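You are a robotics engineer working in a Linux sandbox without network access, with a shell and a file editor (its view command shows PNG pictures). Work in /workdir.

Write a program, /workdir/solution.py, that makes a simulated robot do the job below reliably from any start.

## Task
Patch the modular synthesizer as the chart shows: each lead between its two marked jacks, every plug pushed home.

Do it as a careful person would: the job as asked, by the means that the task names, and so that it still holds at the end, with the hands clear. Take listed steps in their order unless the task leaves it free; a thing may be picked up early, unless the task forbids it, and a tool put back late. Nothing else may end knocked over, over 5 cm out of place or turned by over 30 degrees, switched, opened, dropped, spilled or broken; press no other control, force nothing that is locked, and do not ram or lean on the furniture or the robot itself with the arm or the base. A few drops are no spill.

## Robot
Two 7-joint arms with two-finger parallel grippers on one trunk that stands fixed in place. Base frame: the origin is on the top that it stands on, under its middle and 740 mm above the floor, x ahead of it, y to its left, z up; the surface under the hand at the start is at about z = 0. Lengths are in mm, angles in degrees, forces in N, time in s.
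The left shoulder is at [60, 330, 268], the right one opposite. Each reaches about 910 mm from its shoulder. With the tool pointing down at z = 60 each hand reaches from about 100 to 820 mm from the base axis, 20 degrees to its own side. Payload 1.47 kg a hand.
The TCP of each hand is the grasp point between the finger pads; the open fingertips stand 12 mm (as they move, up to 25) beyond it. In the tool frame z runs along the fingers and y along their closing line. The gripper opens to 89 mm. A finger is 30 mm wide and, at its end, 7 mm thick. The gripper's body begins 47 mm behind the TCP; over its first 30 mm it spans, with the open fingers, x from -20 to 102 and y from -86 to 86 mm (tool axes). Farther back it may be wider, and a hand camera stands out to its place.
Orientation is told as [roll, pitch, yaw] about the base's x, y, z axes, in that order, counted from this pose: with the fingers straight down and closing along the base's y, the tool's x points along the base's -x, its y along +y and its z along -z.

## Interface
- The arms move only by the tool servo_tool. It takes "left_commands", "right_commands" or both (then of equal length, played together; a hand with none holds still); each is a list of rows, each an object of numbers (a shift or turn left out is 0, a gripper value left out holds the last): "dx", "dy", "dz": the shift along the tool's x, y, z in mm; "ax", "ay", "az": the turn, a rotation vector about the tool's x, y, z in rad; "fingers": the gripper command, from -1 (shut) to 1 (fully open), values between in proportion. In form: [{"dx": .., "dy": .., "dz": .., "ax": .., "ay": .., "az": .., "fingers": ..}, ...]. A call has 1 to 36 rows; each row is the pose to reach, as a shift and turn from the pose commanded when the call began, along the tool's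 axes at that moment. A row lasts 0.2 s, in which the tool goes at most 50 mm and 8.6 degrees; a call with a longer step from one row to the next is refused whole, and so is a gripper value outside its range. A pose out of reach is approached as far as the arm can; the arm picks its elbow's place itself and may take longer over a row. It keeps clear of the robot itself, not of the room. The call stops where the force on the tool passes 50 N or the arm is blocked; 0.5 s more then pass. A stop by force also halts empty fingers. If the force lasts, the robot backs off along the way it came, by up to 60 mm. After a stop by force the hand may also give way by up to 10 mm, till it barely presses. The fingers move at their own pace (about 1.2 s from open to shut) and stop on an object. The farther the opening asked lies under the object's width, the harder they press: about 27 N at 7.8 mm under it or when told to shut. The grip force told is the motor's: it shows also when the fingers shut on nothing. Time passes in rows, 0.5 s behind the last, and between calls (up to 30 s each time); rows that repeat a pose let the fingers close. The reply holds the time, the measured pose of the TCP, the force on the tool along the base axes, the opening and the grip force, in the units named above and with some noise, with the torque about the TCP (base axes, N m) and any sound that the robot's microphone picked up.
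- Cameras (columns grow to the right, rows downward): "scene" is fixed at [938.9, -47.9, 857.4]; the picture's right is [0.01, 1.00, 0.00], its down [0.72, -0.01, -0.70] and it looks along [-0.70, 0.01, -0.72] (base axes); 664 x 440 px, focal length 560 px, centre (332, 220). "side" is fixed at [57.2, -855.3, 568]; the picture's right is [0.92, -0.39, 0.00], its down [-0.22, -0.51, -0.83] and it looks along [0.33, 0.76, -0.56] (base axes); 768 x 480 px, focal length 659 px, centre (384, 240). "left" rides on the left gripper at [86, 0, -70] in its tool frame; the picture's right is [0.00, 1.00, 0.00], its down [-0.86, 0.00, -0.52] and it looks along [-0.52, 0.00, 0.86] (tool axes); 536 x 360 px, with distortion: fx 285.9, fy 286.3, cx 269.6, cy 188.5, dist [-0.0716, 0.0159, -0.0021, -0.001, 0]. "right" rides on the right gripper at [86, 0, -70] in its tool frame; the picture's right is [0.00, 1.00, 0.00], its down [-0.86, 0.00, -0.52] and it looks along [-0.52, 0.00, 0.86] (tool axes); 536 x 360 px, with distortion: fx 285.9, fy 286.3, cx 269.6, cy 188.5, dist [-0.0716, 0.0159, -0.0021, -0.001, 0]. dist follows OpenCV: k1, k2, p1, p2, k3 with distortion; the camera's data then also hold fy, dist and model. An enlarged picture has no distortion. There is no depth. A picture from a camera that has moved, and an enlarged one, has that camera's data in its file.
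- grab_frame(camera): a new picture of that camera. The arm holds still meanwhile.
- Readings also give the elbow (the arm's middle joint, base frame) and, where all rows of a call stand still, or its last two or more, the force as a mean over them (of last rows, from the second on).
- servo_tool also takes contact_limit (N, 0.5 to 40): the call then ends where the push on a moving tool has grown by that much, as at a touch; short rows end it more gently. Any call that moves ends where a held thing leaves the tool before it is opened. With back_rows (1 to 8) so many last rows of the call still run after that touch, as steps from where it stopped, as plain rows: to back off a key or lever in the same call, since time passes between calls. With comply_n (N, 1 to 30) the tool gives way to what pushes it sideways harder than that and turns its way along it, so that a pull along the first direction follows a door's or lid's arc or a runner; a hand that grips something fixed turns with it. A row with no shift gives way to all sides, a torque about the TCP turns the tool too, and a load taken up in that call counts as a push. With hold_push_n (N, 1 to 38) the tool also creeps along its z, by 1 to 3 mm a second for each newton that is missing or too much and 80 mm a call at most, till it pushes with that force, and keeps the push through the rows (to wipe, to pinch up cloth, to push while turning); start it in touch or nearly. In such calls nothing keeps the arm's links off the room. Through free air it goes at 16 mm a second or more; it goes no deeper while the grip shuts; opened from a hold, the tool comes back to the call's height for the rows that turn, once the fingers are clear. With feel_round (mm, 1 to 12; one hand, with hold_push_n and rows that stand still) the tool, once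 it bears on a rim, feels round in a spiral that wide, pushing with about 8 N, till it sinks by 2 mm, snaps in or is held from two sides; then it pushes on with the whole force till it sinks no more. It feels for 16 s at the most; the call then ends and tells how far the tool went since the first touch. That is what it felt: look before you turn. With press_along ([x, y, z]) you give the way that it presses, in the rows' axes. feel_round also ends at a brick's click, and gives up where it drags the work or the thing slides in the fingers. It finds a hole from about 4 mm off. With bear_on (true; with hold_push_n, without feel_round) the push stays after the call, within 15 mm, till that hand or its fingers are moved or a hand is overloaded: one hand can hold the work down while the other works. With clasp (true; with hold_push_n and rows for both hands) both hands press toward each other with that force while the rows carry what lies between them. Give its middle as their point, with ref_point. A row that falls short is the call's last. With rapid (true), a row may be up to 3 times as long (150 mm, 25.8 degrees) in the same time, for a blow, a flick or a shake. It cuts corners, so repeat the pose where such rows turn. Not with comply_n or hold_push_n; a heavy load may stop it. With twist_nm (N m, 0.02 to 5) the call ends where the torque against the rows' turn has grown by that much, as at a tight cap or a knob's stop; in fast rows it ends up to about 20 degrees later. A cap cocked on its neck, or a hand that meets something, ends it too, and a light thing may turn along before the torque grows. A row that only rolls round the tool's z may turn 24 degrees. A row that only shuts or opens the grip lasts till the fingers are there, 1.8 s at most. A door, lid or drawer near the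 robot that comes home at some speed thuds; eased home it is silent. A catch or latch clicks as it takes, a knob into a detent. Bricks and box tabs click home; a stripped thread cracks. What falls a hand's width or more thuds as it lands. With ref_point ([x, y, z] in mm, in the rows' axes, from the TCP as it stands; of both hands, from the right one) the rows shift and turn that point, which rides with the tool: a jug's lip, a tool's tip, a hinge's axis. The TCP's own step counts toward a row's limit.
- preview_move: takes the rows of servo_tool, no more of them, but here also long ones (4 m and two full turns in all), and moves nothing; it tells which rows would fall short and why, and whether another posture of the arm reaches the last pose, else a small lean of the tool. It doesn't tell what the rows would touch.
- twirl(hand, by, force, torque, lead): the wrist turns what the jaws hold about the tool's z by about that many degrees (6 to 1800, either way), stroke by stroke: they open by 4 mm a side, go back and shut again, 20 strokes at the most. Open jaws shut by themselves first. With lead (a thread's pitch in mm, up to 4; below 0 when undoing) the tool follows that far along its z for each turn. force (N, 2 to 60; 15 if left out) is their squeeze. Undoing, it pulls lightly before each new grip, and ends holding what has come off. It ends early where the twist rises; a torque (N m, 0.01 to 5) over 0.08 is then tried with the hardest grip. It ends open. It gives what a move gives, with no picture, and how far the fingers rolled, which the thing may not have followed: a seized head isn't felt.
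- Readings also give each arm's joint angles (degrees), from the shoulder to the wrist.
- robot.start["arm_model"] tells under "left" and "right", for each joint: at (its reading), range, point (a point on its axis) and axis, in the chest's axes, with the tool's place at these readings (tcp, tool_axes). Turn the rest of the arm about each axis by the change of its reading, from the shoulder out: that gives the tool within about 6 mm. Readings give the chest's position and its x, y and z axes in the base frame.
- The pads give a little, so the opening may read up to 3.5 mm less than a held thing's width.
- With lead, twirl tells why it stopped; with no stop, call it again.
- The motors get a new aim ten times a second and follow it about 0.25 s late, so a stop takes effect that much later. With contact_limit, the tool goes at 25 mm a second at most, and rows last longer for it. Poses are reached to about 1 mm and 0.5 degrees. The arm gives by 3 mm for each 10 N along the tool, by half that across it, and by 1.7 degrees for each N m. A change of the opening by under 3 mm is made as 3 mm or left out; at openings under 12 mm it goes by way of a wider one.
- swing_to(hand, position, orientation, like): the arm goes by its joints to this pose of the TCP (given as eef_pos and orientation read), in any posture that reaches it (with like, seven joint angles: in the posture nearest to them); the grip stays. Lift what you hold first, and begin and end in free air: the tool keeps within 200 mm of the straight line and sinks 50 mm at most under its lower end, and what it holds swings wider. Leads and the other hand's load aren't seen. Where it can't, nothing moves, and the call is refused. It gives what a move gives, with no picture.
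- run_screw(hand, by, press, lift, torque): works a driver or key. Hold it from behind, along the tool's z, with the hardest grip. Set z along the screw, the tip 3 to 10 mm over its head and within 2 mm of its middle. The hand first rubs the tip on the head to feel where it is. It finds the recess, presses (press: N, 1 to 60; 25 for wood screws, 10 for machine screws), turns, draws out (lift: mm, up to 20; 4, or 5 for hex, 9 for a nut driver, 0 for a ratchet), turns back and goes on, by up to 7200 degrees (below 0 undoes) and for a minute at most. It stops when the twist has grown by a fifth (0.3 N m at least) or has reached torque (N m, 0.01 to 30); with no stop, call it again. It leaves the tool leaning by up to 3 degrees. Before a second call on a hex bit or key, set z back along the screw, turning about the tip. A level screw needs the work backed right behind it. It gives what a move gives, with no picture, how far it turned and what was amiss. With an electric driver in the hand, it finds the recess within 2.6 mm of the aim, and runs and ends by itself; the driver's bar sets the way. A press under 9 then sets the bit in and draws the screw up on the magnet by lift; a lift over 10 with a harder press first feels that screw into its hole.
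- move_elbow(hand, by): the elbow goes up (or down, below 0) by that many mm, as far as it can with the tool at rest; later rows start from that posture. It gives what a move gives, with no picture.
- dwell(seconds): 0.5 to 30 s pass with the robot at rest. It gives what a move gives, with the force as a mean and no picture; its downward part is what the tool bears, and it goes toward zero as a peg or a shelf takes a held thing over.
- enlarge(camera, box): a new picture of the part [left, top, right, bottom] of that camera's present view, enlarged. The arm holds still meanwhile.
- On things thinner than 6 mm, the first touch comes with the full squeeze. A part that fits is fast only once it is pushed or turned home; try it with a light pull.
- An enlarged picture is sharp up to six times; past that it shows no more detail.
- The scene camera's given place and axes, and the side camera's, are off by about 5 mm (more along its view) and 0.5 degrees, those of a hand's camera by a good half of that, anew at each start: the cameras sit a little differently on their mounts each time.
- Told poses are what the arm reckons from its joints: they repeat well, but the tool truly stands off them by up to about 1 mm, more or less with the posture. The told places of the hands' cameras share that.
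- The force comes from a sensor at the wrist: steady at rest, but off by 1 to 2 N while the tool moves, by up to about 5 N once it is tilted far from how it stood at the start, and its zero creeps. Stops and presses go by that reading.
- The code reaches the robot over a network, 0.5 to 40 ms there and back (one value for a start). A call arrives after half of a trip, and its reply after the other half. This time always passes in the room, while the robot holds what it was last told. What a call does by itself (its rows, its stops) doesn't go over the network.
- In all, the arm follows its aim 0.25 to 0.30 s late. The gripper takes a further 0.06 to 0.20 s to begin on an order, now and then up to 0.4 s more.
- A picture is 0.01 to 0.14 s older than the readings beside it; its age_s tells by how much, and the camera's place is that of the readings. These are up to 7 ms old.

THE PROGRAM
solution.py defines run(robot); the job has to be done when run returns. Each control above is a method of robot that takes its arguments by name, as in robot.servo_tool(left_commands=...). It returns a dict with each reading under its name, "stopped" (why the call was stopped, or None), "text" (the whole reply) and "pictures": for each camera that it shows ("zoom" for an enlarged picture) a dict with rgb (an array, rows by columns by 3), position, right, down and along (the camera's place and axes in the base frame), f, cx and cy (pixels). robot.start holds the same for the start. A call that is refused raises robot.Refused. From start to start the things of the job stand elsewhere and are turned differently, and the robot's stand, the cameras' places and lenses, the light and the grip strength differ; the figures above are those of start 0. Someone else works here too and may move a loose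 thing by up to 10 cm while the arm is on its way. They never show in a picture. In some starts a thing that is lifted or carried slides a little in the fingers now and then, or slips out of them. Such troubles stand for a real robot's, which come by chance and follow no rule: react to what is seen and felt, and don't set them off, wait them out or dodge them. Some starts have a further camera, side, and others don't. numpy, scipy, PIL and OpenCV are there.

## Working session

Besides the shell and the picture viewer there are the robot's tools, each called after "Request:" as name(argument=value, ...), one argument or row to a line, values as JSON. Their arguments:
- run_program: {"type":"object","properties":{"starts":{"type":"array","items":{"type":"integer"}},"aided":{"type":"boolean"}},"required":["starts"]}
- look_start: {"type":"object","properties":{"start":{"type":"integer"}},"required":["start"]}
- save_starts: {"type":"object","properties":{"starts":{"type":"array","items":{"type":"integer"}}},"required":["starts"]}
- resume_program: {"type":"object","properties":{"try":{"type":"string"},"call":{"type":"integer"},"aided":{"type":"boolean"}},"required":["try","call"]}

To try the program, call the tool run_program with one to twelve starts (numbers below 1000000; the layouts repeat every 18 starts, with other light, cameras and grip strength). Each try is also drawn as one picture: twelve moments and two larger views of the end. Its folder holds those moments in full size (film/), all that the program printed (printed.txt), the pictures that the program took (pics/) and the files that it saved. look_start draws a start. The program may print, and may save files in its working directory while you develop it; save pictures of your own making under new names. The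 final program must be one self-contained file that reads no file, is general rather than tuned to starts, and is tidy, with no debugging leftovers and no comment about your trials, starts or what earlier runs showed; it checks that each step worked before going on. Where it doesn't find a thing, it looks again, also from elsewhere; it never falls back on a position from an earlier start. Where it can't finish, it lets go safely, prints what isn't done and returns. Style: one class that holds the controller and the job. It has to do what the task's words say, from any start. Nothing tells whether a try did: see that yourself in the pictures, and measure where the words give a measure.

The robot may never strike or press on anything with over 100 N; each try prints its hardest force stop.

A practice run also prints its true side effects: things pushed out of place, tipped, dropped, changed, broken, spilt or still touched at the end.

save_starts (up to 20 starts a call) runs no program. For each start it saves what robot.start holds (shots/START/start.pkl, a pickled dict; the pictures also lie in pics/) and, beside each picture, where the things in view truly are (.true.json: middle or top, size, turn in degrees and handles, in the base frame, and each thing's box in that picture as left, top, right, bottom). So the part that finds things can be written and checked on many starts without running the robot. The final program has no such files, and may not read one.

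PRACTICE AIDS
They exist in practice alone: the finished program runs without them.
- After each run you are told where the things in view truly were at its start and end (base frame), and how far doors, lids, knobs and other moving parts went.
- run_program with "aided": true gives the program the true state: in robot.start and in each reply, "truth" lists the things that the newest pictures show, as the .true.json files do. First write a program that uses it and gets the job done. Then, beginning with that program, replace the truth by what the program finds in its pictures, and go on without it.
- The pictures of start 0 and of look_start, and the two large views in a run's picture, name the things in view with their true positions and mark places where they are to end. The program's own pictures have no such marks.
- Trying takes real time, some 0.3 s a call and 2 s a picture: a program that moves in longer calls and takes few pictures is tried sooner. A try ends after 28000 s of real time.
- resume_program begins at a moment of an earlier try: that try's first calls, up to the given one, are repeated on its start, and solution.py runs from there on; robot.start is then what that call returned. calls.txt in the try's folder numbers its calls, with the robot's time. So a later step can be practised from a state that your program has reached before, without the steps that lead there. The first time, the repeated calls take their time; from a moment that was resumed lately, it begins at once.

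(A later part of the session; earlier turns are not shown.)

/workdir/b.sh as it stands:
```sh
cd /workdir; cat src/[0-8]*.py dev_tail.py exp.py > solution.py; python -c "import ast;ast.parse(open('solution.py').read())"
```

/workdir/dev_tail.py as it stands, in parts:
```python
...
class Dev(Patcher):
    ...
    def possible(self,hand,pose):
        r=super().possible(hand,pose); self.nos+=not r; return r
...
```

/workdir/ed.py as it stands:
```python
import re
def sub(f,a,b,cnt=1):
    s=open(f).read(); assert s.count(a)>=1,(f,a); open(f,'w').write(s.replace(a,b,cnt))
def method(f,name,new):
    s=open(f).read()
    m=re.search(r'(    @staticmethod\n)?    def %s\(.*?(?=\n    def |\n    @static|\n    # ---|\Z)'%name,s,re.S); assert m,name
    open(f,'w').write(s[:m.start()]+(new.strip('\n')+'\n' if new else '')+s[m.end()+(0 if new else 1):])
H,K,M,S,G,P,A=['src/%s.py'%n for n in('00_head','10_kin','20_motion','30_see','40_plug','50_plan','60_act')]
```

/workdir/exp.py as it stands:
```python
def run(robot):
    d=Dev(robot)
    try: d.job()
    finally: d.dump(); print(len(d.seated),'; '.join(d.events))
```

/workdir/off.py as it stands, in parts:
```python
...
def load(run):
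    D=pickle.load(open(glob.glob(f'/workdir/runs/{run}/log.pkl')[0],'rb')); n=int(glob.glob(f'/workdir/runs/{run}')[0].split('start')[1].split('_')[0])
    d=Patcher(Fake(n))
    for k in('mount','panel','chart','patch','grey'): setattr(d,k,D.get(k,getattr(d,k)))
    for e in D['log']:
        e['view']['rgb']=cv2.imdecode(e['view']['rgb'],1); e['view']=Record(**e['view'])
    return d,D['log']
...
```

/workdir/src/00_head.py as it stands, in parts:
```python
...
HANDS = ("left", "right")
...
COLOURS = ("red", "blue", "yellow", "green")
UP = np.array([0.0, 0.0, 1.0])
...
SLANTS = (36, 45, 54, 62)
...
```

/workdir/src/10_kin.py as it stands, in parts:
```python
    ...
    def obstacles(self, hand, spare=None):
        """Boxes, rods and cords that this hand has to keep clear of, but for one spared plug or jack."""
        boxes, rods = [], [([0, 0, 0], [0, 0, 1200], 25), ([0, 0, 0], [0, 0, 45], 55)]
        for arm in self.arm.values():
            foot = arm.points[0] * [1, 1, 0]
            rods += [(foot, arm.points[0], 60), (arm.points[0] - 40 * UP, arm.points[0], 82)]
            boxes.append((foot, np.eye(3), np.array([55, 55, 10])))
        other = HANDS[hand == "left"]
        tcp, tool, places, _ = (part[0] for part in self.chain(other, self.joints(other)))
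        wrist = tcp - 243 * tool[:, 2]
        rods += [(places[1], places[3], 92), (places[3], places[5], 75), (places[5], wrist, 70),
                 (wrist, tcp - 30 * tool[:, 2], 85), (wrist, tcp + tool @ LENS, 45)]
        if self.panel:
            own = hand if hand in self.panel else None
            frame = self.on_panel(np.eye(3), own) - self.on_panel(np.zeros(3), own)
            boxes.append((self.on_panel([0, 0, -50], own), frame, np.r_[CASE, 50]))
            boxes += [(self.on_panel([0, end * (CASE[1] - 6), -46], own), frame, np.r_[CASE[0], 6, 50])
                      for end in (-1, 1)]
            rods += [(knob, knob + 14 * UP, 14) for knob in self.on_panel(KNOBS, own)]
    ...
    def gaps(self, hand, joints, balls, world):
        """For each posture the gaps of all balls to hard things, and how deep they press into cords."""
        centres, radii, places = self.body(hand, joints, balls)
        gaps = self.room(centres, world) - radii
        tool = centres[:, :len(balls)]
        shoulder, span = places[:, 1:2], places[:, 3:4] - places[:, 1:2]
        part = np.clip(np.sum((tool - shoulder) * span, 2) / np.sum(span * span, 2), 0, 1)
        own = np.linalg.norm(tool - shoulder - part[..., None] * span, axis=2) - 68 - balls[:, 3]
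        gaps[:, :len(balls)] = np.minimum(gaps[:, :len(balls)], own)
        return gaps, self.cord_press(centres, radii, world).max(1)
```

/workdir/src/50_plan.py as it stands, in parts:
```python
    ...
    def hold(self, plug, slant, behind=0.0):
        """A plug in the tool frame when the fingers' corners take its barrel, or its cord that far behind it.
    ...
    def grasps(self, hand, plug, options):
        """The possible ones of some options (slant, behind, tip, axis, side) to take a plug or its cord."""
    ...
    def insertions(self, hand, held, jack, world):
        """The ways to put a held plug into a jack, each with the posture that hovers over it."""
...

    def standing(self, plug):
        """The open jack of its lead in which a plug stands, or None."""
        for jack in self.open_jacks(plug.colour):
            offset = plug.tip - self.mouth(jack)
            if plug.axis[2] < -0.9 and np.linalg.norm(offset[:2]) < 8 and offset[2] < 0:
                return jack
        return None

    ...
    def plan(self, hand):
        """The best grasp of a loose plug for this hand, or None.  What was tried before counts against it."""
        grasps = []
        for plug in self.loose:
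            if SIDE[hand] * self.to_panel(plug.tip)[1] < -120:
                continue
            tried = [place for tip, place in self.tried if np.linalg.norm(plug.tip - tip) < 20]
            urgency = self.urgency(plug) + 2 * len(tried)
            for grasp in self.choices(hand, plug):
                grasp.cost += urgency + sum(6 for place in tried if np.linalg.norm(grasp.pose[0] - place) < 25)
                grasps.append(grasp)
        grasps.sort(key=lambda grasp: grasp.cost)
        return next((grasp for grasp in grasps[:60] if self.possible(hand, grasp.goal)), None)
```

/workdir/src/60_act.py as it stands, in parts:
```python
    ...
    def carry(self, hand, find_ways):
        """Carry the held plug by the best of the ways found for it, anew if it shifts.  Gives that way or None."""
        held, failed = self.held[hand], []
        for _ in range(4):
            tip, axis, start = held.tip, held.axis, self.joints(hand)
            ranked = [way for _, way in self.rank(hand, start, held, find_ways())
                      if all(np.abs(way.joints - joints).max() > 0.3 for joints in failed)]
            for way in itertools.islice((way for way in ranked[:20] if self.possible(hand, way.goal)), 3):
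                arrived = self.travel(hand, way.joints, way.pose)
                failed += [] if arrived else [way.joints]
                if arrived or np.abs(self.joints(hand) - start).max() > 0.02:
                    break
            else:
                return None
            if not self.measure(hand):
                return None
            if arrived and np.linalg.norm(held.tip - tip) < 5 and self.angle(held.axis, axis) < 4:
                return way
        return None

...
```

```bash
cd /workdir && python - <<'EOF'
from ed import *
sub(K,"rods += [(foot, arm.points[0], 60), (arm.points[0] - 40 * UP, arm.points[0], 82)]","rods.append((foot, arm.points[0], 69))")
sub(K,"            boxes.append((foot, np.eye(3), np.array([55, 55, 10])))\n","")
sub(K,"places[3], 92)","places[3], 100)")
sub(K,"axis=2) - 68 - balls","axis=2) - 63 - balls")
sub(P,"""        grasps.sort(key=lambda grasp: grasp.cost)
        return next((grasp for grasp in grasps[:60] if self.possible(hand, grasp.goal)), None)
""","""        return next(self.feasible(hand, sorted(grasps, key=lambda grasp: grasp.cost)), None)
""")
sub(P,"""    def standing(self""","""    def feasible(self, hand, ways):
        \"\"\"Those of the ways whose goals the robot can take, found one by one.\"\"\"
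        verdicts = {}
        for way in ways:
            key = id(way.goal)
            if key not in verdicts and len(verdicts) < 80:
                verdicts[key] = self.possible(hand, way.goal)
            if verdicts.get(key):
                yield way

    def standing(self""")
sub(A,"itertools.islice((way for way in ranked[:20] if self.possible(hand, way.goal)), 3)","itertools.islice(self.feasible(hand, ranked), 3)")
EOF
sh b.sh; cat > g2.py <<'EOF'
from off import *
d,L=load('011_start0'); d.state=dict(d.state); d.cords={}; d.loose=[]
E=[e for e in L if e['tag']=='survey']
park={'right':E[0]['joints']['right'],'left':[e for e in E if e['view'].hand=='right'][0]['joints']['left']}
plug=Record(colour='red',tip=np.zeros(3),axis=UP)
for h in HANDS: d.state[h+'_joint angles']=np.degrees(park[h])
for x in(300,350):
  for y in(-90,-40,10,60,110):
    for h in HANDS: d.panel[h]=np.array([x,y,52.5,0])
    d.chart=np.array([x+138,y,0.]); out=[]
    for c in COLOURS:
        hand='left' if c in('red','blue') else 'right'
        for j in d.patch[c]:
            d.seated={k:cc for cc in COLOURS for k in d.patch[cc] if k!=j}; plug.colour=c
            w=d.obstacles(hand); W=[w_ for s in SLANTS for w_ in d.insertions(hand,d.hold(plug,s),j,w)]
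            out.append('%s %d/%.1f'%(j.split()[0][0]+j.split()[1][0],len(W),min([a.cost for a in W],default=99)))
    print(x,y,*out)
EOF
python g2.py
```

```text
300 -90 OR 58/0.2 FI 57/0.2 LS 94/0.4 FC 29/0.7 FO 25/0.4 AI 21/0.2 EO 38/0.3 AL 45/0.4
300 -40 OR 57/0.2 FI 52/0.3 LS 72/0.5 FC 31/0.5 FO 40/0.3 AI 25/0.2 EO 49/0.2 AL 44/0.4
300 10 OR 45/0.2 FI 40/0.3 LS 52/0.6 FC 28/0.4 FO 51/0.3 AI 35/0.1 EO 59/0.2 AL 52/0.3
300 60 OR 33/0.3 FI 21/0.4 LS 42/0.5 FC 26/0.4 FO 51/0.2 AI 57/0.1 EO 68/0.2 AL 67/0.4
300 110 OR 28/0.4 FI 10/0.7 LS 45/0.5 FC 26/0.3 FO 43/0.3 AI 72/0.1 EO 60/0.2 AL 91/0.4
350 -90 OR 67/0.2 FI 68/0.3 LS 124/0.4 FC 33/0.8 FO 48/0.4 AI 28/0.2 EO 53/0.3 AL 60/0.4
350 -40 OR 62/0.2 FI 71/0.3 LS 106/0.5 FC 31/0.6 FO 61/0.3 AI 44/0.1 EO 59/0.2 AL 65/0.4
350 10 OR 58/0.2 FI 58/0.4 LS 85/0.6 FC 29/0.5 FO 72/0.3 AI 66/0.1 EO 67/0.2 AL 71/0.4
350 60 OR 47/0.3 FI 44/0.4 LS 74/0.5 FC 28/0.4 FO 62/0.3 AI 93/0.1 EO 69/0.2 AL 86/0.4
350 110 OR 40/0.4 FI 25/0.5 LS 64/0.5 FC 27/0.4 FO 61/0.3 AI 104/0.1 EO 70/0.2 AL 105/0.5
```

Request:
run_program(
  starts=[0,1,3,11,14,2,5,7],
  aided=true,
)

```text
start 0: the program ran to its end; ended at 1840 s after 1432 calls; force stops 2, the hardest at 63 N; side effects: none; picture: runs/014_start0/film.png
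truly, at the start (base frame, mm): red patch lead middle [240.0, 235.0, 4.0]; red patch plug middle [104.0, 198.0, 8.0], turned -65.0 degrees; red patch plug middle [124.0, 154.0, 8.0], turned -65.0 degrees; blue patch lead middle [389.0, 327.0, 4.0]; blue patch plug middle [266.0, 396.0, 8.0], turned -110.0 degrees; blue patch plug middle [250.0, 351.0, 8.0], turned -110.0 degrees; yellow patch lead middle [447.0, -439.0, 4.0]; yellow patch plug middle [320.0, -377.0, 8.0], turned -106.0 degrees; yellow patch plug middle [307.0, -423.0, 8.0], turned -106.0 degrees; green patch lead middle [305.0, -319.0, 4.0]; green patch plug middle [170.0, -276.0, 8.0], turned -98.0 degrees; green patch plug middle [163.0, -324.0, 8.0], turned -98.0 degrees; modular rate knob middle [362.0, 128.0, 62.0], turned to 135.0 degrees (shut 0.0, open 270.0); modular pitch knob middle [362.0, 64.0, 62.0], turned to 135.0 degrees (shut 0.0, open 270.0); modular volume knob middle [362.0, -188.0, 62.0], turned to 135.0 degrees (shut 0.0, open 270.0); modular tone knob middle [362.0, -20.0, 62.0], turned to 135.0 degrees (shut 0.0, open 270.0)
truly, at the end (base frame, mm): red patch lead middle [211.0, 70.0, 127.0]; red patch plug middle [243.0, 6.0, 64.0], turned -149.0 degrees; red patch plug middle [288.0, 64.0, 60.0], turned 101.0 degrees; blue patch lead middle [260.0, 38.0, 85.0]; blue patch plug middle [288.0, -20.0, 60.0], turned -122.0 degrees; blue patch plug middle [288.0, 128.0, 60.0], turned -2.0 degrees; yellow patch lead middle [305.0, -104.0, 97.0]; yellow patch plug middle [243.0, -162.0, 60.0], turned -158.0 degrees; yellow patch plug middle [243.0, -46.0, 60.0], turned -49.0 degrees; green patch lead middle [282.0, -181.0, 175.0]; green patch plug middle [288.0, -104.0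, 60.0], turned -102.0 degrees; green patch plug middle [288.0, -188.0, 60.0], turned -162.0 degrees; modular volume knob middle [362.0, -188.0, 62.0], turned to 135.0 degrees (shut 0.0, open 270.0)
truly, parts that move: modular rate knob turns from 0 (shut) to 270 (open) degrees: 135 at the start, 135 to 135 on the way, 135 at the end; modular pitch knob turns from 0 (shut) to 270 (open) degrees: 135 at the start, 135 to 135 on the way, 135 at the end; modular volume knob turns from 0 (shut) to 270 (open) degrees: 135 at the start, 135 to 135 on the way, 135 at the end; modular tone knob turns from 0 (shut) to 270 (open) degrees: 135 at the start, 135 to 135 on the way, 135 at the end; modular decay knob turns from 0 (shut) to 270 (open) degrees: 135 at the start, 135 to 135 on the way, 135 at the end
Not done: no plug is home in FILTER IN
7 take failed r(71 183 7) az205 el1 s1.00@158; no snap FILTER IN 32@263; STOP servo_tool stopped in row 2 (left hand): the held thing left the tool; the commanded pose is now the measured one@275; no snap FILTER IN 42@276; seat failed ['FILTER IN 3.9']@281; no snap FILTER IN 32@315; no snap FILTER IN 42@328; seat failed ['FILTER IN 3.3']@334; no snap FILTER IN 32@367; no snap FILTER IN 42@381; lay green 203.0@477; STOP swing_to stopped (right hand): the force on the tool passed its limit at 63 N (the readings are from after the stop); the command@483; carry failed@484; unseated {'FILTER IN'}@660; no snap FILTER IN 32@718; STOP servo_tool stopped in row 1 (left hand): the held thing left the tool; the commanded pose is now the measured one@733; no snap FILTER IN 42@733; seat failed ['FILTER IN 6.9']@738; no snap FILTER IN 32@778; no snap FILTER IN 42@789; unseated {'FILTER IN'}@812; no snap FILTER IN 32@867; no snap FILTER IN 42@880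; unseated {'FILTER IN'}@904; take failed r(243 5 27) az180 el-90 s1.00@950; no snap FILTER IN 32@999; STOP servo_tool stopped in row 1 (left hand): the force on the tool passed its limit at 61 N (the readings are from after the stop); the@1012; no snap FILTER IN 42@1013; seat failed ['FILTER IN 3.3']@1018; no snap FILTER IN 32@1055; no snap FILTER IN 42@1067; unseated {'FILTER IN'}@1094; no snap FILTER IN 32@1148; no snap FILTER IN 42@1161; seat failed ['FILTER IN 8.3']@1166; no snap FILTER IN 32@1207; no snap FILTER IN 42@1220; seat failed ['FILTER IN 2.9']@1226; take failed r(243 5 27) az180 el-90 s1.00@1258; approach failed r(246 -5 37) az289 el-77 s0.73@1313; approach failed r(246 -2 34) az301 el-81 s0.74@1345; approach failed r(247 -4 37) az303 el-77 s0.74@1377; approach failed r(246 -2 34) az299 el-80 s0.78@1409

start 1: the program ran to its end; ended at 1044 s after 846 calls; force stops 0; side effects: none; picture: runs/014_start1/film.png
truly, at the start (base frame, mm): red patch lead middle [298.0, 259.0, 4.0]; red patch plug middle [161.0, 283.0, 8.0], turned -94.0 degrees; red patch plug middle [157.0, 235.0, 8.0], turned -94.0 degrees; blue patch lead middle [514.0, 434.0, 4.0]; blue patch plug middle [375.0, 409.0, 8.0], turned -70.0 degrees; blue patch plug middle [391.0, 364.0, 8.0], turned -70.0 degrees; yellow patch lead middle [304.0, -383.0, 4.0]; yellow patch plug middle [179.0, -317.0, 8.0], turned -108.0 degrees; yellow patch plug middle [164.0, -363.0, 8.0], turned -108.0 degrees; green patch lead middle [276.0, -226.0, 4.0]; green patch plug middle [137.0, -197.0, 8.0], turned -75.0 degrees; green patch plug middle [149.0, -243.0, 8.0], turned -75.0 degrees; modular rate knob middle [412.0, 178.0, 62.0], turned to 135.0 degrees (shut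 0.0, open 270.0); modular pitch knob middle [412.0, 114.0, 62.0], turned to 135.0 degrees (shut 0.0, open 270.0); modular tone knob middle [412.0, 30.0, 62.0], turned to 135.0 degrees (shut 0.0, open 270.0); modular volume knob middle [412.0, -138.0, 62.0], turned to 135.0 degrees (shut 0.0, open 270.0)
truly, at the end (base frame, mm): red patch lead middle [304.0, 91.0, 198.0]; red patch plug middle [338.0, 114.0, 60.0], turned 77.0 degrees; red patch plug middle [293.0, 56.0, 60.0], turned 83.0 degrees; blue patch lead middle [317.0, 138.0, 169.0]; blue patch plug middle [338.0, 30.0, 60.0], turned -54.0 degrees; blue patch plug middle [338.0, 178.0, 60.0], turned -6.0 degrees; yellow patch lead middle [307.0, -23.0, 100.0]; yellow patch plug middle [293.0, -112.0, 60.0], turned -144.0 degrees; yellow patch plug middle [293.0, 4.0, 60.0], turned -117.0 degrees; green patch lead middle [341.0, -94.0, 190.0]; green patch plug middle [338.0, -138.0, 60.0], turned -122.0 degrees; green patch plug middle [338.0, -54.0, 60.0], turned -81.0 degrees; modular rate knob middle [412.0, 178.0, 62.0], turned to 135.0 degrees (shut 0.0, open 270.0)
truly, parts that move: modular rate knob turns from 0 (shut) to 270 (open) degrees: 135 at the start, 135 to 135 on the way, 135 at the end; modular pitch knob turns from 0 (shut) to 270 (open) degrees: 135 at the start, 135 to 135 on the way, 135 at the end; modular tone knob turns from 0 (shut) to 270 (open) degrees: 135 at the start, 135 to 135 on the way, 135 at the end; modular volume knob turns from 0 (shut) to 270 (open) degrees: 135 at the start, 135 to 135 on the way, 135 at the end; modular decay knob turns from 0 (shut) to 270 (open) degrees: 135 at the start, 135 to 135 on the way, 135 at the end
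8 no snap FILTER OUT 32@397; no snap FILTER OUT 42@410; unseated {'FILTER OUT'}@452; no snap FILTER OUT 32@494; no snap FILTER OUT 42@507; unseated {'FILTER OUT'}@601; approach failed y(293 4 28) az180 el-90 s1.00@634; no snap FILTER OUT 32@673; STOP servo_tool stopped in row 1 (left hand): the held thing left the tool; the commanded pose is now the measured one@688; no snap FILTER OUT 42@688; seat failed ['FILTER OUT 3.9']@693; no snap FILTER OUT 32@737; no snap FILTER OUT 42@741; seat failed ['FILTER OUT inf']@747

start 3: the program ran to its end; ended at 1130 s after 876 calls; force stops 0; side effects: none; picture: runs/014_start3/film.png
truly, at the start (base frame, mm): red patch lead middle [468.0, 237.0, 4.0]; red patch plug middle [327.0, 218.0, 8.0], turned -73.0 degrees; red patch plug middle [342.0, 172.0, 8.0], turned -73.0 degrees; blue patch lead middle [382.0, 246.0, 10.0]; blue patch plug middle [264.0, 321.0, 8.0], turned -113.0 degrees; blue patch plug middle [245.0, 277.0, 8.0], turned -113.0 degrees; yellow patch lead middle [410.0, -491.0, 4.0]; yellow patch plug middle [278.0, -439.0, 8.0], turned -101.0 degrees; yellow patch plug middle [268.0, -486.0, 8.0], turned -101.0 degrees; green patch lead middle [335.0, -380.0, 4.0]; green patch plug middle [198.0, -347.0, 8.0], turned -93.0 degrees; green patch plug middle [195.0, -395.0, 8.0], turned -93.0 degrees; modular rate knob middle [412.0, 78.0, 62.0], turned to 135.0 degrees (shut 0.0, open 270.0); modular pitch knob middle [412.0, 14.0, 62.0], turned to 135.0 degrees (shut 0.0, open 270.0); modular volume knob middle [412.0, -238.0, 62.0], turned to 135.0 degrees (shut 0.0, open 270.0); modular decay knob middle [412.0, -154.0, 62.0], turned to 135.0 degrees (shut 0.0, open 270.0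)
truly, at the end (base frame, mm): red patch lead middle [262.0, -4.0, 88.0]; red patch plug middle [338.0, 14.0, 60.0], turned 65.0 degrees; red patch plug middle [293.0, -44.0, 60.0], turned -138.0 degrees; blue patch lead middle [299.0, 19.0, 93.0]; blue patch plug middle [338.0, 78.0, 60.0], turned 2.0 degrees; blue patch plug middle [338.0, -70.0, 60.0], turned 78.0 degrees; yellow patch lead middle [253.0, -164.0, 179.0]; yellow patch plug middle [293.0, -96.0, 60.0], turned -175.0 degrees; yellow patch plug middle [293.0, -212.0, 60.0], turned -154.0 degrees; green patch lead middle [388.0, -188.0, 104.0]; green patch plug middle [338.0, -154.0, 60.0], turned 116.0 degrees; green patch plug middle [338.0, -238.0, 60.0], turned 39.0 degrees; modular volume knob middle [412.0, -238.0, 62.0], turned to 135.0 degrees (shut 0.0, open 270.0)
truly, parts that move: modular rate knob turns from 0 (shut) to 270 (open) degrees: 135 at the start, 135 to 135 on the way, 135 at the end; modular pitch knob turns from 0 (shut) to 270 (open) degrees: 135 at the start, 135 to 135 on the way, 135 at the end; modular volume knob turns from 0 (shut) to 270 (open) degrees: 135 at the start, 135 to 135 on the way, 135 at the end; modular decay knob turns from 0 (shut) to 270 (open) degrees: 135 at the start, 135 to 135 on the way, 135 at the end; modular tone knob turns from 0 (shut) to 270 (open) degrees: 135 at the start, 135 to 135 on the way, 135 at the end
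8 no snap LFO SINE 32@85; no snap LFO SINE 42@100; seat failed ['LFO SINE 3.9']@106; no snap LFO SINE 32@135; STOP servo_tool stopped in row 1 (left hand): the held thing left the tool; the commanded pose is now the measured one@149; no snap LFO SINE 42@149; lay yellow 59.0@443; unseated {'LFO SINE'}@530; lay red 123.0@676; carry failed@680; take failed r(253 162 -2) az164 el-13 s0.92@717; lay red 171.0@748; carry failed@749; lay red 219.0@782

start 11: the program ran to its end; ended at 658 s after 538 calls; force stops 0; side effects: none; picture: runs/014_start11/film.png
truly, at the start (base frame, mm): red patch lead middle [245.0, 133.0, 28.0]; red patch plug middle [187.0, 249.0, 8.0], turned -117.0 degrees; red patch plug middle [171.0, 205.0, 8.0], turned -110.0 degrees; blue patch lead middle [356.0, 342.0, 4.0]; blue patch plug middle [231.0, 407.0, 8.0], turned -108.0 degrees; blue patch plug middle [216.0, 362.0, 8.0], turned -108.0 degrees; yellow patch lead middle [397.0, -329.0, 4.0]; yellow patch plug middle [256.0, -332.0, 8.0], turned -79.0 degrees; yellow patch plug middle [265.0, -379.0, 8.0], turned -79.0 degrees; green patch lead middle [240.0, -152.0, 4.0]; green patch plug middle [154.0, -98.0, 8.0], turned -57.0 degrees; green patch plug middle [180.0, -138.0, 8.0], turned -57.0 degrees; modular volume knob middle [412.0, -88.0, 62.0], turned to 135.0 degrees (shut 0.0, open 270.0); modular decay knob middle [412.0, -4.0, 62.0], turned to 135.0 degrees (shut 0.0, open 270.0); modular rate knob middle [412.0, 228.0, 62.0], turned to 135.0 degrees (shut 0.0, open 270.0); modular pitch knob middle [412.0, 164.0, 62.0], turned to 135.0 degrees (shut 0.0, open 270.0)
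truly, at the end (base frame, mm): red patch lead middle [347.0, 82.0, 131.0]; red patch plug middle [338.0, 164.0, 60.0], turned -36.0 degrees; red patch plug middle [293.0, 106.0, 60.0], turned -1.0 degrees; blue patch lead middle [373.0, 163.0, 102.0]; blue patch plug middle [338.0, 228.0, 60.0], turned 141.0 degrees; blue patch plug middle [338.0, 80.0, 60.0], turned 33.0 degrees; yellow patch lead middle [329.0, -28.0, 180.0]; yellow patch plug middle [293.0, 54.0, 60.0], turned 154.0 degrees; yellow patch plug middle [293.0, -62.0, 60.0], turned -104.0 degrees; green patch lead middle [281.0, -61.0, 94.0]; green patch plug middle [338.0, -88.0, 60.0], turned -123.0 degrees; green patch plug middle [338.0, -4.0, 60.0], turned -154.0 degrees; modular rate knob middle [412.0, 228.0, 62.0], turned to 135.0 degrees (shut 0.0, open 270.0); drum hoop middle [560.0, -575.0, 15.0], turned 90.0 degrees; modular pitch knob middle [412.0, 164.0, 62.0], turned to 135.0 degrees (shut 0.0, open 270.0)
truly, parts that move: modular volume knob turns from 0 (shut) to 270 (open) degrees: 135 at the start, 135 to 135 on the way, 135 at the end; modular decay knob turns from 0 (shut) to 270 (open) degrees: 135 at the start, 135 to 135 on the way, 135 at the end; modular rate knob turns from 0 (shut) to 270 (open) degrees: 135 at the start, 135 to 135 on the way, 135 at the end; modular pitch knob turns from 0 (shut) to 270 (open) degrees: 135 at the start, 135 to 135 on the way, 135 at the end; modular tone knob turns from 0 (shut) to 270 (open) degrees: 135 at the start, 135 to 135 on the way, 135 at the end
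8 take failed r(137 218 7) az161 el1 s1.00@154; no snap OSC RAMP 32@200; STOP servo_tool stopped in row 2 (left hand): the held thing left the tool; the commanded pose is now the measured one@208; no snap OSC RAMP 42@209; seat failed ['OSC RAMP 7.5']@214

start 14: the program ran to its end; ended at 781 s after 592 calls; force stops 0; side effects: none; picture: runs/014_start14/film.png
truly, at the start (base frame, mm): red patch lead middle [224.0, 217.0, 4.0]; red patch plug middle [82.0, 213.0, 8.0], turned -79.0 degrees; red patch plug middle [92.0, 166.0, 8.0], turned -79.0 degrees; blue patch lead middle [354.0, 289.0, 4.0]; blue patch plug middle [213.0, 282.0, 8.0], turned -77.0 degrees; blue patch plug middle [224.0, 235.0, 8.0], turned -76.0 degrees; yellow patch lead middle [287.0, -433.0, 4.0]; yellow patch plug middle [148.0, -422.0, 8.0], turned -85.0 degrees; yellow patch plug middle [148.0, -461.0, 8.0], turned -88.0 degrees; green patch lead middle [354.0, -337.0, 4.0]; green patch plug middle [211.0, -303.0, 8.0], turned -97.0 degrees; green patch plug middle [221.0, -342.0, 8.0], turned -101.0 degrees; modular volume knob middle [362.0, -188.0, 62.0], turned to 135.0 degrees (shut 0.0, open 270.0); modular decay knob middle [362.0, -104.0, 62.0], turned to 135.0 degrees (shut 0.0, open 270.0); patch chart middle [534.0, -55.0, 133.0], turned -91.0 degrees; modular rate knob middle [362.0, 128.0, 62.0], turned to 135.0 degrees (shut 0.0, open 270.0)
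truly, at the end (base frame, mm): red patch lead middle [273.0, 16.0, 153.0]; red patch plug middle [288.0, 64.0, 60.0], turned -45.0 degrees; red patch plug middle [243.0, 6.0, 60.0], turned 20.0 degrees; blue patch lead middle [265.0, 45.0, 156.0]; blue patch plug middle [288.0, 128.0, 60.0], turned -58.0 degrees; blue patch plug middle [288.0, -20.0, 60.0], turned 105.0 degrees; yellow patch lead middle [287.0, -107.0, 165.0]; yellow patch plug middle [243.0, -46.0, 60.0], turned 65.0 degrees; yellow patch plug middle [243.0, -162.0, 60.0], turned 135.0 degrees; green patch lead middle [309.0, -97.0, 109.0]; green patch plug middle [288.0, -104.0, 60.0], turned -30.0 degrees; green patch plug middle [288.0, -188.0, 60.0], turned -124.0 degrees; modular volume knob middle [362.0, -188.0, 62.0], turned to 135.0 degrees (shut 0.0, open 270.0)
truly, parts that move: modular volume knob turns from 0 (shut) to 270 (open) degrees: 135 at the start, 135 to 135 on the way, 135 at the end; modular decay knob turns from 0 (shut) to 270 (open) degrees: 135 at the start, 135 to 135 on the way, 135 at the end; modular rate knob turns from 0 (shut) to 270 (open) degrees: 135 at the start, 135 to 135 on the way, 135 at the end; modular tone knob turns from 0 (shut) to 270 (open) degrees: 135 at the start, 135 to 135 on the way, 135 at the end; modular pitch knob turns from 0 (shut) to 270 (open) degrees: 135 at the start, 135 to 135 on the way, 135 at the end
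8 e2; take failed g(181 -297 9) az195 el0 s0.97@338; lay yellow 75.0@411; lay green 219.0@444

start 2: the program ran to its end; ended at 881 s after 718 calls; force stops 4, the hardest at 109 N; side effects: none; picture: runs/014_start2/film.png
truly, at the start (base frame, mm): red patch lead middle [472.0, 256.0, 4.0]; red patch plug middle [332.0, 272.0, 8.0], turned -87.0 degrees; red patch plug middle [335.0, 224.0, 8.0], turned -87.0 degrees; blue patch lead middle [327.0, 300.0, 4.0]; blue patch plug middle [196.0, 317.0, 8.0], turned -101.0 degrees; blue patch plug middle [187.0, 270.0, 8.0], turned -101.0 degrees; yellow patch lead middle [307.0, -380.0, 4.0]; yellow patch plug middle [164.0, -385.0, 8.0], turned -73.0 degrees; yellow patch plug middle [179.0, -431.0, 8.0], turned -73.0 degrees; green patch lead middle [492.0, -332.0, 4.0]; green patch plug middle [357.0, -290.0, 8.0], turned -97.0 degrees; green patch plug middle [351.0, -338.0, 8.0], turned -97.0 degrees; modular volume knob middle [412.0, -188.0, 62.0], turned to 135.0 degrees (shut 0.0, open 270.0); modular pitch knob middle [412.0, 64.0, 62.0], turned to 135.0 degrees (shut 0.0, open 270.0); modular rate knob middle [412.0, 128.0, 62.0], turned to 135.0 degrees (shut 0.0, open 270.0); modular decay knob middle [412.0, -104.0, 62.0], turned to 135.0 degrees (shut 0.0, open 270.0)
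truly, at the end (base frame, mm): red patch lead middle [314.0, -22.0, 91.0]; red patch plug middle [338.0, 64.0, 60.0], turned -29.0 degrees; red patch plug middle [293.0, 6.0, 60.0], turned 166.0 degrees; blue patch lead middle [353.0, 1.0, 136.0]; blue patch plug middle [338.0, -19.0, 75.0], turned 18.0 degrees; blue patch plug middle [338.0, 128.0, 60.0], turned -74.0 degrees; yellow patch lead middle [246.0, -113.0, 168.0]; yellow patch plug middle [293.0, -46.0, 61.0], turned -148.0 degrees; yellow patch plug middle [293.0, -162.0, 60.0], turned -153.0 degrees; green patch lead middle [357.0, -147.0, 197.0]; green patch plug middle [338.0, -104.0, 60.0], turned -54.0 degrees; green patch plug middle [338.0, -188.0, 60.0], turned -136.0 degrees; modular volume knob middle [412.0, -188.0, 62.0], turned to 135.0 degrees (shut 0.0, open 270.0)
truly, parts that move: modular volume knob turns from 0 (shut) to 270 (open) degrees: 135 at the start, 135 to 135 on the way, 135 at the end; modular pitch knob turns from 0 (shut) to 270 (open) degrees: 135 at the start, 135 to 135 on the way, 135 at the end; modular rate knob turns from 0 (shut) to 270 (open) degrees: 135 at the start, 135 to 135 on the way, 135 at the end; modular decay knob turns from 0 (shut) to 270 (open) degrees: 135 at the start, 135 to 135 on the way, 135 at the end; modular tone knob turns from 0 (shut) to 270 (open) degrees: 135 at the start, 135 to 135 on the way, 135 at the end
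8 unseen@119; e3; lay green 75.0@333; e3; approach failed y(91 -418 7) az238 el0 s0.94@473; lay yellow 139.0@495; no snap FILTER OUT 32@553; STOP servo_tool stopped in row 2 (right hand): the force on the tool passed its limit at 109 N (the readings are from after the stop); t@567; no snap FILTER OUT 42@568; seat failed ['FILTER OUT 4.9']@574; no snap FILTER OUT 32@609; no snap FILTER OUT 42@613; seat failed ['FILTER OUT 5.1']@619; STOP swing_to stopped (right hand): the force on the tool passed its limit at 58 N (the readings are from after the stop); the command@700; STOP swing_to stopped (right hand): the force on the tool passed its limit at 59 N (the readings are from after the stop); the command@701; STOP swing_to stopped (right hand): the force on the tool passed its limit at 60 N (the readings are from after the stop); the command@704

start 5: the program ran to its end; ended at 1081 s after 864 calls; force stops 0; side effects: none; picture: runs/014_start5/film.png
truly, at the start (base frame, mm): red patch lead middle [290.0, 257.0, 4.0]; red patch plug middle [192.0, 245.0, 8.0], turned -113.0 degrees; red patch plug middle [173.0, 201.0, 8.0], turned -113.0 degrees; blue patch lead middle [372.0, 374.0, 4.0]; blue patch plug middle [238.0, 418.0, 8.0], turned -98.0 degrees; blue patch plug middle [231.0, 371.0, 8.0], turned -98.0 degrees; yellow patch lead middle [422.0, -291.0, 4.0]; yellow patch plug middle [294.0, -351.0, 8.0], turned -55.0 degrees; yellow patch plug middle [321.0, -390.0, 8.0], turned -55.0 degrees; green patch lead middle [318.0, -335.0, 11.0]; green patch plug middle [200.0, -258.0, 8.0], turned -112.0 degrees; green patch plug middle [182.0, -302.0, 8.0], turned -112.0 degrees; modular volume knob middle [412.0, -138.0, 62.0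], turned to 135.0 degrees (shut 0.0, open 270.0); modular rate knob middle [412.0, 178.0, 62.0], turned to 135.0 degrees (shut 0.0, open 270.0); modular decay knob middle [412.0, -54.0, 62.0], turned to 135.0 degrees (shut 0.0, open 270.0); modular pitch knob middle [412.0, 114.0, 62.0], turned to 135.0 degrees (shut 0.0, open 270.0)
truly, at the end (base frame, mm): red patch lead middle [368.0, 65.0, 150.0]; red patch plug middle [293.0, 56.0, 60.0], turned 112.0 degrees; red patch plug middle [338.0, 114.0, 60.0], turned -79.0 degrees; blue patch lead middle [336.0, 130.0, 96.0]; blue patch plug middle [338.0, 178.0, 60.0], turned 115.0 degrees; blue patch plug middle [338.0, 30.0, 60.0], turned 139.0 degrees; yellow patch lead middle [259.0, -70.0, 180.0]; yellow patch plug middle [293.0, 4.0, 60.0], turned -174.0 degrees; yellow patch plug middle [293.0, -112.0, 60.0], turned -150.0 degrees; green patch lead middle [325.0, -133.0, 177.0]; green patch plug middle [338.0, -138.0, 60.0], turned -160.0 degrees; green patch plug middle [338.0, -54.0, 60.0], turned -65.0 degrees; modular rate knob middle [412.0, 178.0, 62.0], turned to 135.0 degrees (shut 0.0, open 270.0)
truly, parts that move: modular volume knob turns from 0 (shut) to 270 (open) degrees: 135 at the start, 135 to 135 on the way, 135 at the end; modular rate knob turns from 0 (shut) to 270 (open) degrees: 135 at the start, 135 to 135 on the way, 135 at the end; modular decay knob turns from 0 (shut) to 270 (open) degrees: 135 at the start, 135 to 135 on the way, 135 at the end; modular pitch knob turns from 0 (shut) to 270 (open) degrees: 135 at the start, 135 to 135 on the way, 135 at the end; modular tone knob turns from 0 (shut) to 270 (open) degrees: 135 at the start, 135 to 135 on the way, 135 at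 the end
8 e3; e5; no snap FILTER CUTOFF 32@153; no snap FILTER CUTOFF 42@159; take failed r(140 216 6) az157 el1 s1.00@187; take failed r(159 260 5) az157 el0 s1.00@208; take failed r(140 216 6) az157 el1 s1.00@229; take failed r(159 261 5) az157 el1 s1.00@250; e2; unseated {'FILTER CUTOFF'}@488; take failed r(140 216 6) az157 el0 s1.00@569; lay red 43.0@599; e3; take failed r(142 218 6) az155 el1 s1.00@706; take failed r(142 218 6) az155 el0 s1.00@736; lay red 139.0@765

start 7: the program ran to its end; ended at 1356 s after 1081 calls; force stops 0; side effects: none; picture: runs/014_start7/film.png
truly, at the start (base frame, mm): red patch lead middle [353.0, 279.0, 4.0]; red patch plug middle [213.0, 257.0, 8.0], turned -71.0 degrees; red patch plug middle [229.0, 212.0, 8.0], turned -71.0 degrees; blue patch lead middle [413.0, 410.0, 4.0]; blue patch plug middle [283.0, 354.0, 8.0], turned -57.0 degrees; blue patch plug middle [310.0, 314.0, 8.0], turned -57.0 degrees; yellow patch lead middle [314.0, -332.0, 7.0]; yellow patch plug middle [173.0, -331.0, 8.0], turned -76.0 degrees; yellow patch plug middle [185.0, -378.0, 8.0], turned -76.0 degrees; green patch lead middle [446.0, -367.0, 4.0]; green patch plug middle [317.0, -308.0, 8.0], turned -105.0 degrees; green patch plug middle [305.0, -354.0, 8.0], turned -105.0 degrees; modular rate knob middle [412.0, 128.0, 62.0], turned to 135.0 degrees (shut 0.0, open 270.0); modular pitch knob middle [412.0, 64.0, 62.0], turned to 135.0 degrees (shut 0.0, open 270.0); modular volume knob middle [412.0, -188.0, 62.0], turned to 135.0 degrees (shut 0.0, open 270.0); modular tone knob middle [412.0, -20.0, 62.0], turned to 135.0 degrees (shut 0.0, open 270.0)
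truly, at the end (base frame, mm): red patch lead middle [275.0, 2.0, 99.0]; red patch plug middle [338.0, 64.0, 60.0], turned 57.0 degrees; red patch plug middle [293.0, 6.0, 61.0], turned 122.0 degrees; blue patch lead middle [301.0, 48.0, 79.0]; blue patch plug middle [338.0, -20.0, 60.0], turned 59.0 degrees; blue patch plug middle [338.0, 128.0, 60.0], turned -24.0 degrees; yellow patch lead middle [298.0, -96.0, 196.0]; yellow patch plug middle [293.0, -46.0, 60.0], turned -82.0 degrees; yellow patch plug middle [293.0, -162.0, 60.0], turned -175.0 degrees; green patch lead middle [282.0, -155.0, 125.0]; green patch plug middle [338.0, -188.0, 60.0], turned -135.0 degrees; green patch plug middle [338.0, -104.0, 60.0], turned 144.0 degrees; modular volume knob middle [412.0, -188.0, 62.0], turned to 135.0 degrees (shut 0.0, open 270.0)
truly, parts that move: modular rate knob turns from 0 (shut) to 270 (open) degrees: 135 at the start, 135 to 135 on the way, 135 at the end; modular pitch knob turns from 0 (shut) to 270 (open) degrees: 135 at the start, 135 to 135 on the way, 135 at the end; modular volume knob turns from 0 (shut) to 270 (open) degrees: 135 at the start, 135 to 135 on the way, 135 at the end; modular tone knob turns from 0 (shut) to 270 (open) degrees: 135 at the start, 135 to 135 on the way, 135 at the end; modular decay knob turns from 0 (shut) to 270 (open) degrees: 135 at the start, 135 to 135 on the way, 135 at the end
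Not done: no plug is home in FILTER IN
7 lay red 139.0@202; no snap FILTER IN 32@260; STOP servo_tool stopped in row 2 (left hand): the held thing left the tool; the commanded pose is now the measured one@266; no snap FILTER IN 42@267; unseated {'FILTER IN'}@519; no snap FILTER IN 32@570; no snap FILTER IN 42@584; unseated {'FILTER IN'}@608; no snap FILTER IN 32@658; no snap FILTER IN 42@672; unseated {'FILTER IN'}@696; no snap FILTER IN 32@747; no snap FILTER IN 42@761; seat failed ['FILTER IN 3.9']@766; take failed r(293 6 28) az180 el-90 s1.00@798; approach failed r(288 4 28) az207 el-86 s1.00@862; take failed r(287 3 28) az211 el-85 s1.00@911; no snap FILTER IN 32@956; no snap FILTER IN 42@969; unseated {'FILTER IN'}@992; unseated {'FILTER IN'}@1065
```

```bash
cd /workdir; ls; wc -l src/*.py dev_tail.py exp.py; ls runs | tail -20
```

```text
a1.py
a10.py
a2.py
a3.py
a4.py
a5.py
a6.py
a7.py
a8.py
a9.py
b.sh
base.py
c1.py
dev_tail.py
ed.py
exp.py
exp_full.py
exp_job.py
f1.py
f2.py
f3.py
f4.py
f5.py
g1.py
g2.py
h1.py
h10.py
h2.py
h3.py
h4.py
h5.py
h6.py
h7.py
h8.py
h9.py
k1.py
kin.py
m1.py
mont.py
off.py
p1.py
p2.py
p3.py
p4.py
pics
runs
s1.py
shots
solution.py
src
src_v1
src_v2
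start0
strips.pkl
t1.py
v
  176 src/00_head.py
  198 src/10_kin.py
  175 src/20_motion.py
  227 src/30_see.py
  247 src/40_plug.py
  207 src/50_plan.py
  231 src/60_act.py
  100 dev_tail.py
    4 exp.py
 1565 total
010_start11
010_start3
010_start8
011_start0
011_start1
011_start11
011_start14
011_start3
011_start8
012_start0
013_start0
013_start1
014_start0
014_start1
014_start11
014_start14
014_start2
014_start3
014_start5
014_start7
```

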